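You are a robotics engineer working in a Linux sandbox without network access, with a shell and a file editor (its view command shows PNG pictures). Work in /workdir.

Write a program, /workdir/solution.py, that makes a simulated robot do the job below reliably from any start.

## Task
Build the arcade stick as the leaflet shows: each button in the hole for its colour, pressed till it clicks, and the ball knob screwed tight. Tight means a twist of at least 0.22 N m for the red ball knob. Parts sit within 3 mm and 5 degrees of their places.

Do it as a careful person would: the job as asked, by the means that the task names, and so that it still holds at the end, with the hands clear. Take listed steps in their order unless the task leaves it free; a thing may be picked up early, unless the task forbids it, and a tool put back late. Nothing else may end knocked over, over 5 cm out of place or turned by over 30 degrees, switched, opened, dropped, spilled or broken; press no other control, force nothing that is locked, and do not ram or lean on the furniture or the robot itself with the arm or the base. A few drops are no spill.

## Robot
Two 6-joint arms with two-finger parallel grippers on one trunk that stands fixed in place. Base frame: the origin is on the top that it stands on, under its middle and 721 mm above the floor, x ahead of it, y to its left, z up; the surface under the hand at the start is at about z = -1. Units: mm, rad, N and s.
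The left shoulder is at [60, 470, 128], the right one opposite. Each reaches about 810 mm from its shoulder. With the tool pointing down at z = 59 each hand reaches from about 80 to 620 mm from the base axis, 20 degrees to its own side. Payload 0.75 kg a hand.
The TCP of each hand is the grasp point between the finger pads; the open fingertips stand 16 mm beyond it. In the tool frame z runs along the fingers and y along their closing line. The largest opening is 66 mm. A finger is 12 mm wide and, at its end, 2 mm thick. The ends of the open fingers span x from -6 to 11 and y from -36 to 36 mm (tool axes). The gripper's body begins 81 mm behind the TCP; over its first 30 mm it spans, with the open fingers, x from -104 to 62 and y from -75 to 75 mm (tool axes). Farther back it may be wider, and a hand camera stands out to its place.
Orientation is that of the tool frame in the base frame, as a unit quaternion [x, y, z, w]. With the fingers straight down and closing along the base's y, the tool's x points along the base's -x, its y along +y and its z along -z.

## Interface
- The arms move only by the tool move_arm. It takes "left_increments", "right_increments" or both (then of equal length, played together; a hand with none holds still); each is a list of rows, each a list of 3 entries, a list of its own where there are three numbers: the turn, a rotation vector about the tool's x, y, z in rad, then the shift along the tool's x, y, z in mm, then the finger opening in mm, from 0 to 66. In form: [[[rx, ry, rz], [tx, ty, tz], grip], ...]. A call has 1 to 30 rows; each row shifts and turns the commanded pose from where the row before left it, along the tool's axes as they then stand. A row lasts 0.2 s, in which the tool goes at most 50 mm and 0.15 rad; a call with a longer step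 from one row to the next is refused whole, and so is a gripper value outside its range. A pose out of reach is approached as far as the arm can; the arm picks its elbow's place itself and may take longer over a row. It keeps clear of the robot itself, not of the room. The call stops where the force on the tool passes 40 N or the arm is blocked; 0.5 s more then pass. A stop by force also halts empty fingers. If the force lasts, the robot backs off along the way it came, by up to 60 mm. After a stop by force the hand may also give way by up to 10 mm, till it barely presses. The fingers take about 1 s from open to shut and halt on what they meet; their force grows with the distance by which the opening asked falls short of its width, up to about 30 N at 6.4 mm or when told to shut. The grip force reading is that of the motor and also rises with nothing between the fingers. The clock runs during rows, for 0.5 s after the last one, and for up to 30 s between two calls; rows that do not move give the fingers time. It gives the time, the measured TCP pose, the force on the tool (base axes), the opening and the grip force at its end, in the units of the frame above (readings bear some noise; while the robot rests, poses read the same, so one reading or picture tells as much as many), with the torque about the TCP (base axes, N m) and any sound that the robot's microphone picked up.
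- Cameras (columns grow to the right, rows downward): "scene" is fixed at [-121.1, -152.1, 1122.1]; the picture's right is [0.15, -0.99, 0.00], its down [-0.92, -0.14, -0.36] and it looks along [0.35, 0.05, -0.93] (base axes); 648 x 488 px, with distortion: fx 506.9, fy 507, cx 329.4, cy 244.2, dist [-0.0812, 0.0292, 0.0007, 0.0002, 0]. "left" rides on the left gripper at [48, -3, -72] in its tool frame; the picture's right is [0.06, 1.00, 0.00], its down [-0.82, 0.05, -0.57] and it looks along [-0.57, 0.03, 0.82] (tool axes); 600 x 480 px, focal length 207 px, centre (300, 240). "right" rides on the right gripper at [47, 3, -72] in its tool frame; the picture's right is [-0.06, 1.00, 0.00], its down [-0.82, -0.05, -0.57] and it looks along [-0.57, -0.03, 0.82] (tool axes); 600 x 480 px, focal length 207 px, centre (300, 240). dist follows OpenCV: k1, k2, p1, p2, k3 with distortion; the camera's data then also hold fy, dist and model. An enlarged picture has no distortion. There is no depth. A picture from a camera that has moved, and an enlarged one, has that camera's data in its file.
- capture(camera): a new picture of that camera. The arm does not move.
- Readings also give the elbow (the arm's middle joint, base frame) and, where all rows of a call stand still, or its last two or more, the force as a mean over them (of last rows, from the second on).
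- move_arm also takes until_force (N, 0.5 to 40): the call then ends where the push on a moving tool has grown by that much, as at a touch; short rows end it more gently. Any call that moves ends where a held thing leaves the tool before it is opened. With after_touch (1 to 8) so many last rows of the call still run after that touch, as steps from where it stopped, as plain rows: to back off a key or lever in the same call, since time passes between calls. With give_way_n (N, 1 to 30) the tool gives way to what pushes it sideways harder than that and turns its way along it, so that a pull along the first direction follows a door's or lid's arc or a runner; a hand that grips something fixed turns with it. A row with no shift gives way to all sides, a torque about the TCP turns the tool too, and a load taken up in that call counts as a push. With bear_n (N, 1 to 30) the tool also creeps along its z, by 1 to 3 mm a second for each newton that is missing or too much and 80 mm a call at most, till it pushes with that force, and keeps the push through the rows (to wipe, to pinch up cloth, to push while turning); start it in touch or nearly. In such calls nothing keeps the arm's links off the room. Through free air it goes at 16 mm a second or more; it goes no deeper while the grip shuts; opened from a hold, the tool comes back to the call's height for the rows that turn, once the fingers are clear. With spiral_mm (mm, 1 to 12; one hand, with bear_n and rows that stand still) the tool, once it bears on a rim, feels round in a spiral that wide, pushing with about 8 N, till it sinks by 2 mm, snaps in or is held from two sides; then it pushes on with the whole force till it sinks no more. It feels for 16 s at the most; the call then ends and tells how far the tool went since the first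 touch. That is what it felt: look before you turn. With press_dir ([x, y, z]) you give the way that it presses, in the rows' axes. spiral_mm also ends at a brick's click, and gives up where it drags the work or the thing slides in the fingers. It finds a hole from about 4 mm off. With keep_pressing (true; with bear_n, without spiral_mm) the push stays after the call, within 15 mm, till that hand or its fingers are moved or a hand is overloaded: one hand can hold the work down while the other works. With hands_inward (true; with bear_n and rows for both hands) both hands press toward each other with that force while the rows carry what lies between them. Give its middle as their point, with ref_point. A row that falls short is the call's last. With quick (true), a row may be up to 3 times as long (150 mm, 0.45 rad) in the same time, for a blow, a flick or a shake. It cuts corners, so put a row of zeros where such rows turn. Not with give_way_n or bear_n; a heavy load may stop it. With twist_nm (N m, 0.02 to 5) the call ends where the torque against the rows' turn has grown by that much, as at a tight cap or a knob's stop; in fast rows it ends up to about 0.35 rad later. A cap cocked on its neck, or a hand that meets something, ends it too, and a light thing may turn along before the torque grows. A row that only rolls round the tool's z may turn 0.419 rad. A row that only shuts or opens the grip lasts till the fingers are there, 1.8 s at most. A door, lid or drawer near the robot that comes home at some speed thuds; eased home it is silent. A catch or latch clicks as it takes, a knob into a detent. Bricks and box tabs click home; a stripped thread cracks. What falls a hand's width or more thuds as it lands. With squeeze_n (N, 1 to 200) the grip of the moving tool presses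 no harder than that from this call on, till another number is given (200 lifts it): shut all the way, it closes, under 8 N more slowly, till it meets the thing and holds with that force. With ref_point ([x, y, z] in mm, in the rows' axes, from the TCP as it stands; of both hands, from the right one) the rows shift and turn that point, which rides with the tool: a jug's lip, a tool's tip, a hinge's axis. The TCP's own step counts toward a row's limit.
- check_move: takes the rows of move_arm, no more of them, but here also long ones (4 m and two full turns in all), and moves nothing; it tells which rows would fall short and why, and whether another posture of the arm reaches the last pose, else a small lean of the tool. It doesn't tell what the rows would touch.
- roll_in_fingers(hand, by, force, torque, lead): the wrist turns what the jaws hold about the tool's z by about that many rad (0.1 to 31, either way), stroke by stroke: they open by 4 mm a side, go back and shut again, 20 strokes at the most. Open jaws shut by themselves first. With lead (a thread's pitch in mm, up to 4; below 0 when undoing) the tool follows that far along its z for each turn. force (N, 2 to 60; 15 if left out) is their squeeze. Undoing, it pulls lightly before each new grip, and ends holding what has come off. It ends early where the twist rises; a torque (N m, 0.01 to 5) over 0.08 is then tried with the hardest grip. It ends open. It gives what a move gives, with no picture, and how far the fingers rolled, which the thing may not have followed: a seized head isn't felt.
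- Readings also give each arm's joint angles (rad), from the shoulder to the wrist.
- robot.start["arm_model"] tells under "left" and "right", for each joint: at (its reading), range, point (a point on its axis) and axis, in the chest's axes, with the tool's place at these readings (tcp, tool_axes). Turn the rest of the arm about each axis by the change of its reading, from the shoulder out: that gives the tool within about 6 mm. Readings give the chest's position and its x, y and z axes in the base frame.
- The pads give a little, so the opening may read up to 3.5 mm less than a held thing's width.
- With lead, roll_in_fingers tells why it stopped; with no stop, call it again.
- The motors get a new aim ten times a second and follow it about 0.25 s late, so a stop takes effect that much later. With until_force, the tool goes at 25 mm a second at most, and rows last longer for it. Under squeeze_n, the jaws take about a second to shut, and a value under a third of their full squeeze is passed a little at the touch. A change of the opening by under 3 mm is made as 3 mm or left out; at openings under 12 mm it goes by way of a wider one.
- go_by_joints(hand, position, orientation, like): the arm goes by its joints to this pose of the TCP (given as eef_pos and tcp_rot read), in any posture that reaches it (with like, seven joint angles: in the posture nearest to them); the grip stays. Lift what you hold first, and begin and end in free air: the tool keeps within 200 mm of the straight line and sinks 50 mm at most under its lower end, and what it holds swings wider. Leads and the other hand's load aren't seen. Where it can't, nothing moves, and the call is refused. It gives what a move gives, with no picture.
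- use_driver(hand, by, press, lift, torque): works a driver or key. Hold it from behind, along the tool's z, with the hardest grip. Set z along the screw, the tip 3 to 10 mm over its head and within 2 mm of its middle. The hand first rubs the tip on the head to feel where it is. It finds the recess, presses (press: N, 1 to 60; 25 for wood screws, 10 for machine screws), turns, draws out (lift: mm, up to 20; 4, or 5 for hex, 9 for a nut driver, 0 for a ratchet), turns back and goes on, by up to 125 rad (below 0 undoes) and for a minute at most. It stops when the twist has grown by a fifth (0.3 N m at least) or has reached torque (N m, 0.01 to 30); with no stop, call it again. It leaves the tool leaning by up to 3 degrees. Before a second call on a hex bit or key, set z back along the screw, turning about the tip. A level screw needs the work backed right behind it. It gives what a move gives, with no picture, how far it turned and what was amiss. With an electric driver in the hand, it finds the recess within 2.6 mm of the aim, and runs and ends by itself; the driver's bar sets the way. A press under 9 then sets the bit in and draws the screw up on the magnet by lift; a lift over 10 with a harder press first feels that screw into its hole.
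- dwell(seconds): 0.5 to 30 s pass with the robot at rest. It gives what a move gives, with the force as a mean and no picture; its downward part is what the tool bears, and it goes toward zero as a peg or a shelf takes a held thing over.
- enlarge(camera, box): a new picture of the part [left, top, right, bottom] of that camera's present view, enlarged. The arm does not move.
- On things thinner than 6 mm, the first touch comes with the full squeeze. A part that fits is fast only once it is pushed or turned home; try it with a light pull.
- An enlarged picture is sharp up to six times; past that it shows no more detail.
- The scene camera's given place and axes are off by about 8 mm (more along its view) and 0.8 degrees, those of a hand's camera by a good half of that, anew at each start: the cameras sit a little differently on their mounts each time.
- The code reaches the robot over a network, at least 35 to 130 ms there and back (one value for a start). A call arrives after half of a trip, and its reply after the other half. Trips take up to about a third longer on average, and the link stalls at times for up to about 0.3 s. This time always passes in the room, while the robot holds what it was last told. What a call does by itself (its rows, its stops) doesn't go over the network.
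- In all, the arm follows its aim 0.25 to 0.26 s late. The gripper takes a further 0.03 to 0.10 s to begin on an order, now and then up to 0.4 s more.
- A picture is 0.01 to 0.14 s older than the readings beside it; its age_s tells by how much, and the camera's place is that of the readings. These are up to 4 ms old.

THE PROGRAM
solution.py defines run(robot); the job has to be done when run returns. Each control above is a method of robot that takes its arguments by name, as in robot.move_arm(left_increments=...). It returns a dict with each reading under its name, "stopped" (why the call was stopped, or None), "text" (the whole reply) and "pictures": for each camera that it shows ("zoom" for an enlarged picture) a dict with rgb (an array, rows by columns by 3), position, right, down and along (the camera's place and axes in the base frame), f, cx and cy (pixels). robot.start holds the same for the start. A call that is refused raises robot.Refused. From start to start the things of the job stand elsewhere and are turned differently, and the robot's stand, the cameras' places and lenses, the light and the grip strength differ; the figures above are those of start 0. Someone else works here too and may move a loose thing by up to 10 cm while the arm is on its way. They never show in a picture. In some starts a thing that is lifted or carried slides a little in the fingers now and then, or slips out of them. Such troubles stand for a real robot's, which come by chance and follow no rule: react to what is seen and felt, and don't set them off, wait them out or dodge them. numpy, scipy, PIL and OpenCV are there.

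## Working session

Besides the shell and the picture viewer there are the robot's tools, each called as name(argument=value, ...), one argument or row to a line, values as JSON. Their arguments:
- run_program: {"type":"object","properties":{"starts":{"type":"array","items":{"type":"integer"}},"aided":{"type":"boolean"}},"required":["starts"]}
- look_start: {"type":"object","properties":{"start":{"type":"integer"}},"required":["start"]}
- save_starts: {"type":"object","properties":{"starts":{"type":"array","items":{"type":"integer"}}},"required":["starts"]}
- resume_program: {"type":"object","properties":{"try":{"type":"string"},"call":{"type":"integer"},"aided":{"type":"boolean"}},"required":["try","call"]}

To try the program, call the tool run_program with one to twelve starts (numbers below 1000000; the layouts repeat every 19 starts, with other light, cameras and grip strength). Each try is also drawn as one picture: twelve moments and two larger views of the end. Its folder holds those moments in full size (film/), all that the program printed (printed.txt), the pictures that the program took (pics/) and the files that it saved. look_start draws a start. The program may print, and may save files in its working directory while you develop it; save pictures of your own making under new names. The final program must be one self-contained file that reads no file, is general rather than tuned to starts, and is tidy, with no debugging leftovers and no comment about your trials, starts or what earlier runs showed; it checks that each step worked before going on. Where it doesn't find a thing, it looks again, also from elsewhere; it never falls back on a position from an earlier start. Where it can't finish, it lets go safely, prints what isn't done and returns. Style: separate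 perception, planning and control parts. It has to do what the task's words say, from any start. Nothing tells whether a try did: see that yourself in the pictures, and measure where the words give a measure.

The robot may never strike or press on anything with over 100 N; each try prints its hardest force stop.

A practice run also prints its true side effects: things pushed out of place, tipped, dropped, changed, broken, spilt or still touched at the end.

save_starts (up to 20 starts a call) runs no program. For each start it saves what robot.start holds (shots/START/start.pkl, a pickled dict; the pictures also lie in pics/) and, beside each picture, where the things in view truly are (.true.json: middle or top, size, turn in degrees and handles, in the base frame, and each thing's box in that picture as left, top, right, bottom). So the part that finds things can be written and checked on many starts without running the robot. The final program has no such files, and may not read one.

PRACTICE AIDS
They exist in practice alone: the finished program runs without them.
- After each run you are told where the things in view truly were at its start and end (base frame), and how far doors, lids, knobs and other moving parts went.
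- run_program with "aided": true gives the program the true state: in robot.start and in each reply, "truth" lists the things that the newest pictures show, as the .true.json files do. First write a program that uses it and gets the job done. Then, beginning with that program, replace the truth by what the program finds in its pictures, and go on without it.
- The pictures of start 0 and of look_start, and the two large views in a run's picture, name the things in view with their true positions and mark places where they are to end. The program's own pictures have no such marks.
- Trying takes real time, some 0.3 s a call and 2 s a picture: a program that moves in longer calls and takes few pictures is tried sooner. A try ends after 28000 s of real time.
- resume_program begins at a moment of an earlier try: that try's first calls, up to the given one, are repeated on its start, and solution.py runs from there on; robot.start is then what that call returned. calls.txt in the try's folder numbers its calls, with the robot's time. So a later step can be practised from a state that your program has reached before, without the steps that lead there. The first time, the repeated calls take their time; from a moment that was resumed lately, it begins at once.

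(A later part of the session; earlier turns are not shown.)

View /workdir/runs/002_start0/pics/001_zoom.png

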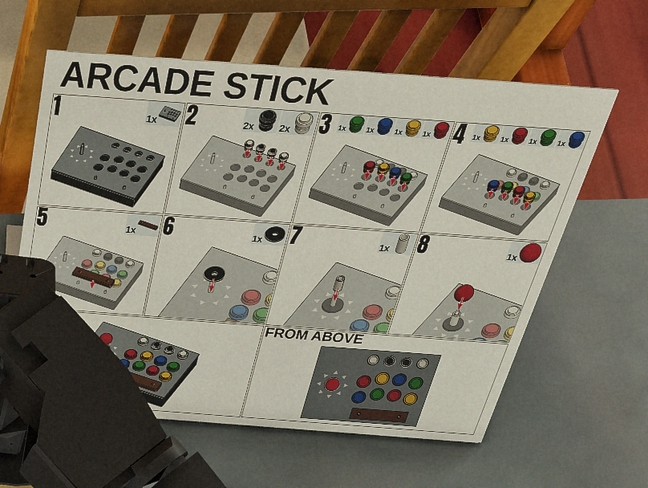

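View /workdir/runs/002_start0/pics/002_zoom.png

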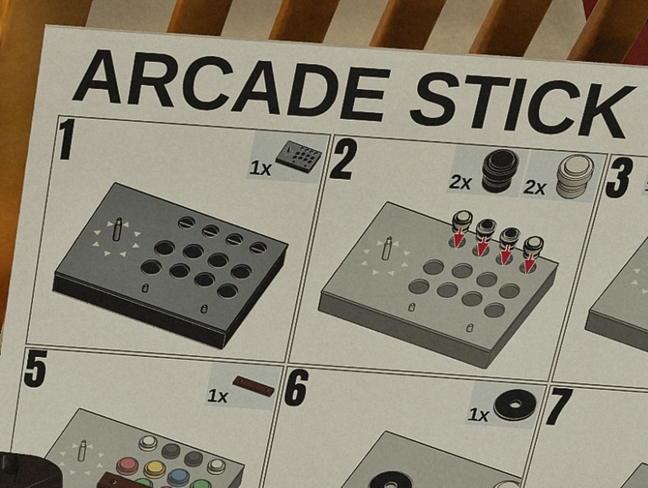

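View /workdir/runs/002_start0/pics/003_zoom.png

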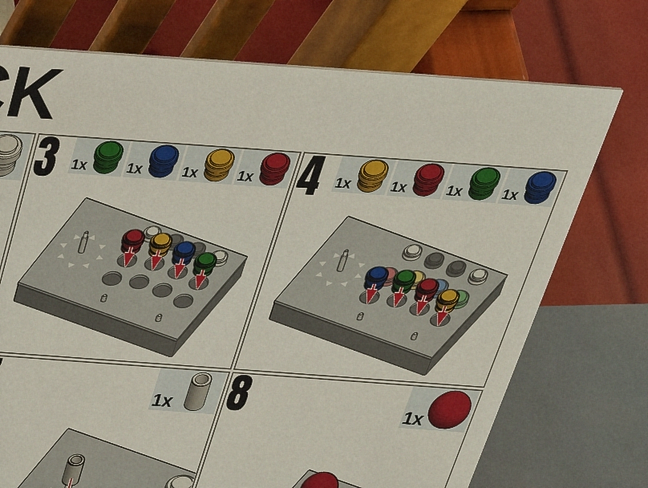

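View /workdir/runs/002_start0/pics/004_zoom.png

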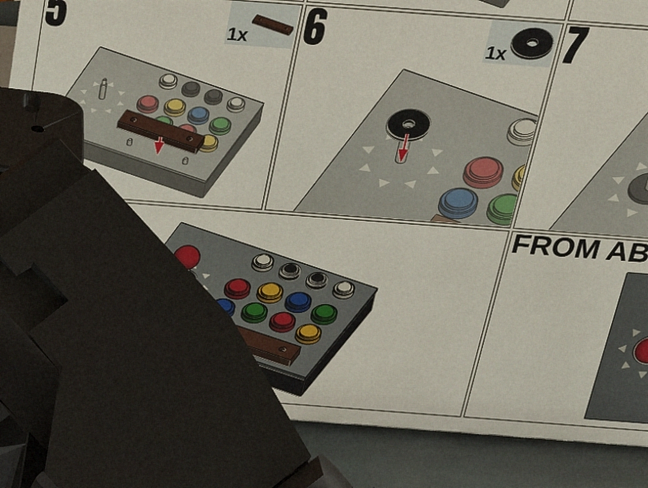

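View /workdir/runs/002_start0/pics/005_zoom.png

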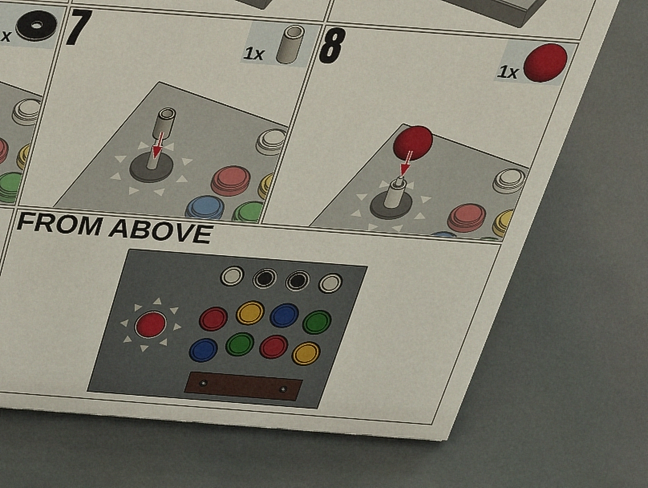

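View /workdir/runs/002_start0/pics/006_zoom.png

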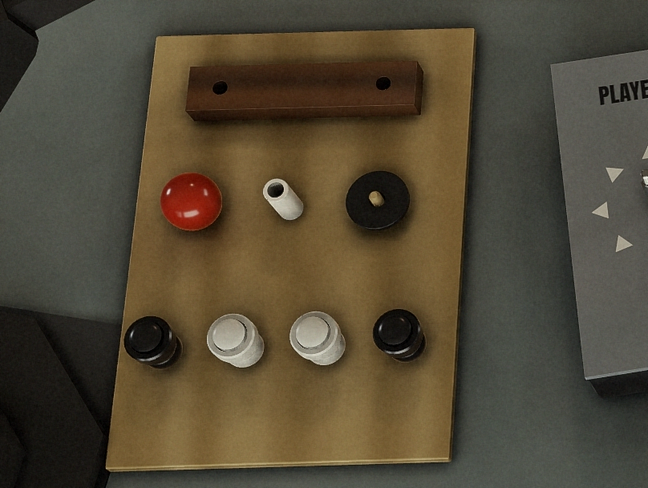

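View /workdir/runs/002_start0/pics/007_zoom.png

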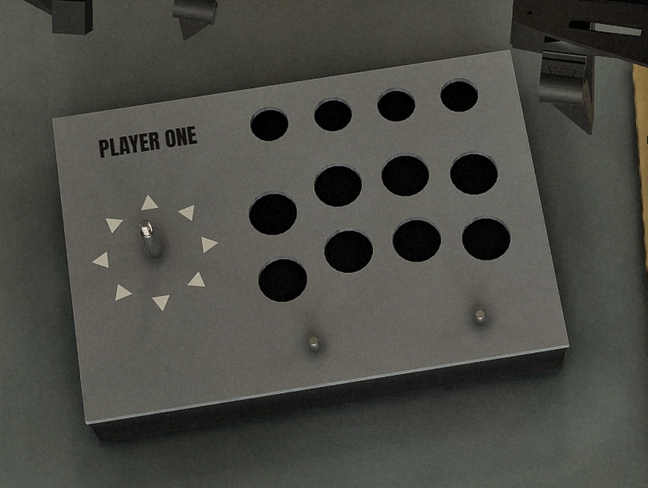

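View /workdir/runs/002_start0/film.png

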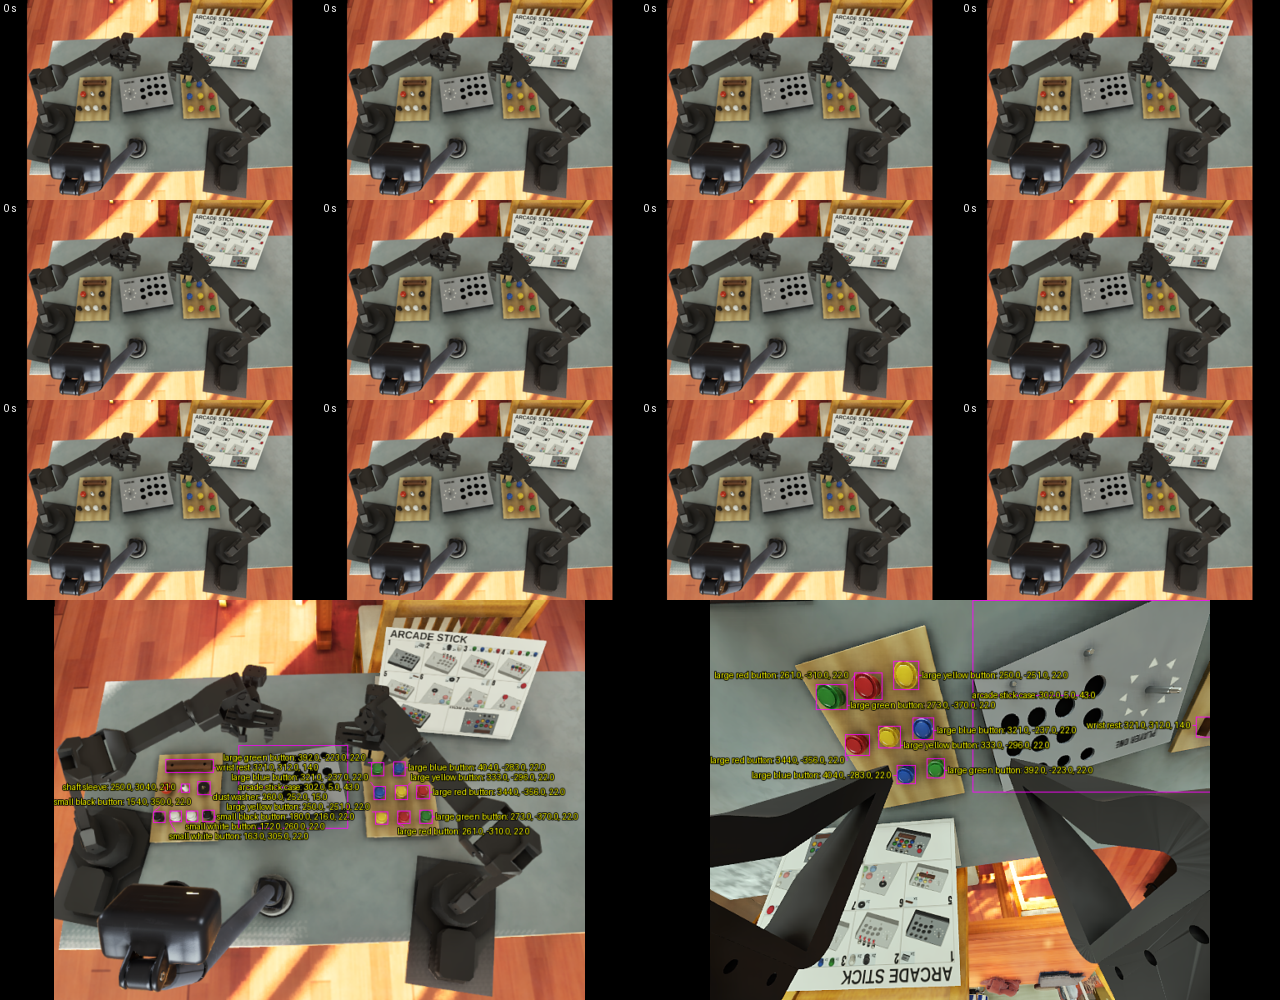

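```bash
cd /workdir; mkdir -p dev; cat > dev/mont.py <<'EOF'
import pickle, numpy as np, cv2, json
from PIL import Image
ims=[]
for s in range(19):
    d=pickle.load(open(f'shots/{s}/start.pkl','rb'))
    im=d['pictures']['scene']['rgb'].copy()
    cv2.putText(im,str(s),(5,30),0,1,(255,255,255),2)
    ims.append(im)
    t=json.load(open(f'shots/{s}/pics/000_scene.true.json'))['things']
    print(s, d['left_eef_pos'], d['right_eef_pos'], d['pictures']['scene']['position'])
    for x in t:
        if 'button' not in x['name']: print('    ',x['name'],x['centre'],x['size'],x['yaw'],x['foot_top_z'])
    b=[x for x in t if 'button' in x['name']]
    print('     ',len(b),set((tuple(x['size']),x['yaw'],tuple(x['foot_top_z'])) for x in b))
ims.append(np.zeros_like(ims[0]))
for k in range(0,20,6):
    g=ims[k:k+6]
    while len(g)<6: g.append(np.zeros_like(ims[0]))
    Image.fromarray(np.vstack([np.hstack(g[:3]),np.hstack(g[3:])])).save(f'dev/m{k//6}.png')
EOF
python3 dev/mont.py
```

```text
0 [340.6, 98.9, 221.5] [304.7, -180.7, 254.7] [-121.1 -152.1 1122.1]
     arcade stick case [302.0, 5.0, 43.0] [275.0, 190.0, 88.0] -71.0 [-1.0, 87.0]
     wrist rest [321.0, 312.0, 14.0] [133.0, 28.0, 15.0] -79.0 [7.0, 22.0]
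     dust washer [260.0, 252.0, 15.0] [36.0, 36.0, 4.0] -79.0 [13.0, 17.0]
     shaft sleeve [250.0, 304.0, 21.0] [14.0, 14.0, 29.0] -79.0 [7.0, 35.0]
      12 {((32.0, 32.0, 31.0), -79.0, (7.0, 38.0)), ((26.0, 26.0, 31.0), -79.0, (7.0, 38.0))}
1 [348.4, 65.8, 217.1] [325.9, -262.8, 257.7] [  -55.9 -1191.   1050.7]
     arcade stick case [258.0, -9.0, 39.0] [273.0, 188.0, 87.0] -100.0 [-4.0, 83.0]
     wrist rest [308.0, 283.0, 11.0] [132.0, 28.0, 15.0] -80.0 [3.0, 18.0]
     dust washer [247.0, 225.0, 12.0] [36.0, 36.0, 4.0] -80.0 [10.0, 13.0]
     shaft sleeve [238.0, 276.0, 17.0] [14.0, 14.0, 28.0] -80.0 [3.0, 31.0]
      12 {((32.0, 32.0, 31.0), -83.0, (3.0, 34.0)), ((26.0, 26.0, 31.0), -80.0, (3.0, 34.0))}
2 [349.6, 59.5, 216.3] [351.1, -227.7, 218.0] [-119.4 -161.7 1154.5]
     arcade stick case [262.0, -1.0, 38.0] [271.0, 187.0, 87.0] -53.0 [-5.0, 81.0]
     wrist rest [289.0, 299.0, 9.0] [131.0, 28.0, 15.0] -79.0 [2.0, 17.0]
     dust washer [228.0, 240.0, 10.0] [36.0, 36.0, 4.0] -79.0 [9.0, 12.0]
     shaft sleeve [219.0, 290.0, 16.0] [14.0, 14.0, 28.0] -79.0 [2.0, 30.0]
      12 {((26.0, 26.0, 31.0), -79.0, (2.0, 33.0)), ((31.0, 31.0, 31.0), -80.0, (2.0, 33.0))}
3 [289.2, 21.4, 219.2] [339.2, -245.0, 254.8] [ -83.3  -49.  1139.7]
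     arcade stick case [285.0, -60.0, 43.0] [290.0, 200.0, 93.0] -82.0 [-4.0, 89.0]
     wrist rest [327.0, 250.0, 12.0] [140.0, 30.0, 16.0] -86.0 [4.0, 20.0]
     dust washer [256.0, 195.0, 13.0] [38.0, 38.0, 4.0] -86.0 [11.0, 15.0]
     shaft sleeve [252.0, 249.0, 19.0] [15.0, 15.0, 30.0] -86.0 [4.0, 35.0]
      12 {((28.0, 28.0, 33.0), -86.0, (4.0, 38.0)), ((34.0, 34.0, 33.0), -79.0, (4.0, 37.0))}
4 [282.8, 66.3, 271.3] [328.1, -260.4, 285.9] [ 212.4 -966.3  730.7]
     arcade stick case [342.0, -26.0, 40.0] [305.0, 211.0, 98.0] -76.0 [-9.0, 89.0]
     wrist rest [393.0, 309.0, 8.0] [147.0, 32.0, 17.0] -82.0 [-1.0, 16.0]
     dust washer [321.0, 247.0, 9.0] [40.0, 40.0, 4.0] -82.0 [7.0, 11.0]
     shaft sleeve [314.0, 304.0, 15.0] [16.0, 16.0, 32.0] -82.0 [-1.0, 31.0]
      12 {((29.0, 29.0, 35.0), -82.0, (-1.0, 34.0)), ((35.0, 35.0, 35.0), -81.0, (-1.0, 34.0))}
5 [351.8, 42.7, 215.6] [314.3, -277.0, 317.3] [-172.6 -869.8 1280.4]
     arcade stick case [309.0, -46.0, 39.0] [293.0, 202.0, 94.0] -62.0 [-8.0, 86.0]
     wrist rest [343.0, 284.0, 9.0] [141.0, 30.0, 16.0] -82.0 [1.0, 17.0]
     dust washer [275.0, 224.0, 10.0] [38.0, 38.0, 4.0] -82.0 [8.0, 12.0]
     shaft sleeve [268.0, 280.0, 16.0] [15.0, 15.0, 31.0] -82.0 [1.0, 31.0]
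      12 {((34.0, 34.0, 34.0), -76.0, (1.0, 34.0)), ((28.0, 28.0, 34.0), -82.0, (1.0, 34.0))}
6 [323.2, 145.9, 214.8] [324.8, -142.5, 258.8] [-248.8 -125.9 1494.7]
     arcade stick case [261.0, 31.0, 36.0] [277.0, 191.0, 89.0] -114.0 [-9.0, 80.0]
     wrist rest [396.0, 338.0, 6.0] [134.0, 29.0, 15.0] -98.0 [-1.0, 14.0]
     dust washer [318.0, 301.0, 7.0] [36.0, 36.0, 4.0] -98.0 [5.0, 9.0]
     shaft sleeve [326.0, 353.0, 13.0] [14.0, 14.0, 29.0] -98.0 [-1.0, 28.0]
      12 {((32.0, 32.0, 32.0), -100.0, (-1.0, 30.0)), ((26.0, 26.0, 32.0), -98.0, (-1.0, 31.0))}
7 [331.6, 125.3, 260.4] [326.1, -137.7, 261.0] [ 1.0000e+00 -1.7420e+02  1.1614e+03]
     arcade stick case [298.0, 32.0, 42.0] [278.0, 192.0, 89.0] -71.0 [-2.0, 87.0]
     wrist rest [383.0, 313.0, 13.0] [134.0, 29.0, 15.0] -85.0 [5.0, 21.0]
     dust washer [315.0, 259.0, 14.0] [36.0, 36.0, 4.0] -85.0 [12.0, 16.0]
     shaft sleeve [311.0, 312.0, 20.0] [14.0, 14.0, 29.0] -85.0 [5.0, 34.0]
      12 {((26.0, 26.0, 32.0), -85.0, (5.0, 37.0)), ((32.0, 32.0, 32.0), -85.0, (5.0, 37.0))}
8 [353.2, 30.4, 212.3] [271.3, -229.0, 321.2] [ 124.4 -499.4 1126.9]
     arcade stick case [330.0, -7.0, 35.0] [272.0, 187.0, 87.0] -78.0 [-9.0, 78.0]
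     wrist rest [381.0, 260.0, 6.0] [131.0, 28.0, 15.0] -86.0 [-1.0, 14.0]
     dust washer [315.0, 208.0, 7.0] [36.0, 36.0, 4.0] -86.0 [5.0, 9.0]
     shaft sleeve [311.0, 260.0, 13.0] [14.0, 14.0, 28.0] -86.0 [-1.0, 27.0]
      12 {((26.0, 26.0, 31.0), -86.0, (-1.0, 30.0)), ((31.0, 31.0, 31.0), -79.0, (0.0, 31.0))}
9 [340.7, 96.8, 218.1] [331.5, -126.3, 220.3] [ -59.7 -166.2 1148.7]
     arcade stick case [293.0, 20.0, 41.0] [282.0, 195.0, 91.0] -94.0 [-4.0, 86.0]
     wrist rest [377.0, 325.0, 12.0] [136.0, 29.0, 16.0] -84.0 [4.0, 19.0]
     dust washer [309.0, 269.0, 12.0] [37.0, 37.0, 4.0] -84.0 [11.0, 14.0]
     shaft sleeve [304.0, 323.0, 18.0] [15.0, 15.0, 29.0] -84.0 [4.0, 33.0]
      12 {((33.0, 33.0, 32.0), -87.0, (4.0, 36.0)), ((27.0, 27.0, 32.0), -84.0, (4.0, 36.0))}
10 [329.8, 131.5, 254.3] [266.8, -113.3, 275.1] [-149.  -732.5  810.8]
     arcade stick case [338.0, 29.0, 42.0] [289.0, 200.0, 93.0] -57.0 [-4.0, 88.0]
     wrist rest [384.0, 337.0, 11.0] [140.0, 30.0, 16.0] -81.0 [4.0, 19.0]
     dust washer [318.0, 275.0, 12.0] [38.0, 38.0, 4.0] -81.0 [10.0, 14.0]
     shaft sleeve [309.0, 330.0, 19.0] [15.0, 15.0, 30.0] -81.0 [4.0, 34.0]
      12 {((28.0, 28.0, 33.0), -81.0, (4.0, 37.0)), ((34.0, 34.0, 33.0), -81.0, (4.0, 37.0))}
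11 [291.2, 203.1, 316.2] [344.3, -84.8, 217.9] [-274.5 -708.9  885.9]
     arcade stick case [224.0, 53.0, 41.0] [284.0, 196.0, 91.0] -89.0 [-5.0, 86.0]
     wrist rest [395.0, 308.0, 11.0] [137.0, 29.0, 16.0] -110.0 [3.0, 19.0]
     dust washer [309.0, 287.0, 12.0] [37.0, 37.0, 4.0] -110.0 [10.0, 14.0]
     shaft sleeve [327.0, 338.0, 18.0] [15.0, 15.0, 30.0] -110.0 [3.0, 33.0]
      12 {((27.0, 27.0, 32.0), -110.0, (3.0, 36.0)), ((33.0, 33.0, 32.0), -103.0, (3.0, 36.0))}
12 [283.3, 63.4, 264.9] [289.4, -204.4, 310.3] [-113.7 -156.9 1143.7]
     arcade stick case [280.0, -25.0, 40.0] [280.0, 193.0, 90.0] -80.0 [-5.0, 85.0]
     wrist rest [397.0, 300.0, 10.0] [135.0, 29.0, 15.0] -89.0 [2.0, 18.0]
     dust washer [325.0, 251.0, 11.0] [37.0, 37.0, 4.0] -89.0 [9.0, 13.0]
     shaft sleeve [325.0, 304.0, 17.0] [15.0, 15.0, 29.0] -89.0 [2.0, 32.0]
      12 {((27.0, 27.0, 32.0), -89.0, (2.0, 35.0)), ((32.0, 32.0, 32.0), -90.0, (3.0, 35.0))}
13 [332.1, 124.5, 215.2] [370.9, -194.3, 214.9] [-110.7  -70.2 1145.5]
     arcade stick case [287.0, -3.0, 35.0] [270.0, 186.0, 87.0] -87.0 [-8.0, 79.0]
     wrist rest [354.0, 302.0, 7.0] [130.0, 28.0, 15.0] -90.0 [-1.0, 14.0]
     dust washer [284.0, 255.0, 8.0] [35.0, 35.0, 4.0] -90.0 [6.0, 10.0]
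     shaft sleeve [284.0, 306.0, 14.0] [14.0, 14.0, 28.0] -90.0 [-1.0, 28.0]
      12 {((31.0, 31.0, 31.0), -86.0, (0.0, 31.0)), ((26.0, 26.0, 31.0), -90.0, (-1.0, 30.0))}
14 [348.8, 63.7, 217.9] [378.7, -277.6, 251.0] [-185.8 -960.  1173.9]
     arcade stick case [348.0, -17.0, 43.0] [306.0, 211.0, 98.0] -80.0 [-6.0, 92.0]
     wrist rest [375.0, 304.0, 11.0] [148.0, 32.0, 17.0] -77.0 [2.0, 19.0]
     dust washer [309.0, 235.0, 12.0] [40.0, 40.0, 4.0] -77.0 [10.0, 14.0]
     shaft sleeve [296.0, 292.0, 18.0] [16.0, 16.0, 32.0] -77.0 [2.0, 34.0]
      12 {((35.0, 35.0, 35.0), -83.0, (2.0, 37.0)), ((29.0, 29.0, 35.0), -77.0, (2.0, 37.0))}
15 [346.4, 75.0, 215.6] [355.9, -219.9, 216.6] [ -93.4 -170.9 1137.6]
     arcade stick case [257.0, -11.0, 37.0] [269.0, 185.0, 86.0] -92.0 [-6.0, 80.0]
     wrist rest [347.0, 291.0, 8.0] [130.0, 28.0, 15.0] -83.0 [1.0, 16.0]
     dust washer [284.0, 236.0, 9.0] [35.0, 35.0, 4.0] -83.0 [7.0, 11.0]
     shaft sleeve [277.0, 287.0, 15.0] [14.0, 14.0, 28.0] -83.0 [1.0, 29.0]
      12 {((26.0, 26.0, 31.0), -83.0, (1.0, 32.0)), ((31.0, 31.0, 31.0), -83.0, (2.0, 32.0))}
16 [340.1, 100.9, 217.4] [357.7, -217.1, 217.8] [ -96.5  -73.3 1169.9]
     arcade stick case [274.0, -11.0, 38.0] [272.0, 188.0, 87.0] -64.0 [-5.0, 82.0]
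     wrist rest [289.0, 339.0, 10.0] [131.0, 28.0, 15.0] -55.0 [2.0, 17.0]
     dust washer [259.0, 260.0, 11.0] [36.0, 36.0, 4.0] -55.0 [9.0, 12.0]
     shaft sleeve [229.0, 302.0, 16.0] [14.0, 14.0, 28.0] -55.0 [2.0, 31.0]
      12 {((26.0, 26.0, 31.0), -55.0, (2.0, 33.0)), ((32.0, 32.0, 31.0), -76.0, (3.0, 34.0))}
17 [334.6, 115.6, 221.5] [380.0, -293.8, 246.8] [   4.5 -276.1 1137.9]
     arcade stick case [268.0, 23.0, 43.0] [268.0, 185.0, 86.0] -72.0 [0.0, 86.0]
     wrist rest [306.0, 296.0, 15.0] [129.0, 28.0, 15.0] -78.0 [7.0, 22.0]
     dust washer [248.0, 237.0, 15.0] [35.0, 35.0, 4.0] -78.0 [14.0, 17.0]
     shaft sleeve [238.0, 286.0, 21.0] [14.0, 14.0, 28.0] -78.0 [7.0, 35.0]
      12 {((25.0, 25.0, 31.0), -78.0, (7.0, 38.0)), ((31.0, 31.0, 31.0), -78.0, (7.0, 38.0))}
18 [290.3, -4.1, 217.6] [300.7, -291.6, 311.2] [ -15.3 -250.9 1148.7]
     arcade stick case [213.0, -23.0, 40.0] [276.0, 190.0, 88.0] -95.0 [-4.0, 84.0]
     wrist rest [254.0, 273.0, 11.0] [133.0, 28.0, 15.0] -77.0 [3.0, 18.0]
     dust washer [196.0, 210.0, 12.0] [36.0, 36.0, 4.0] -77.0 [10.0, 14.0]
     shaft sleeve [184.0, 261.0, 17.0] [14.0, 14.0, 29.0] -77.0 [3.0, 32.0]
      12 {((26.0, 26.0, 32.0), -77.0, (3.0, 35.0)), ((32.0, 32.0, 32.0), -77.0, (3.0, 35.0))}
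```

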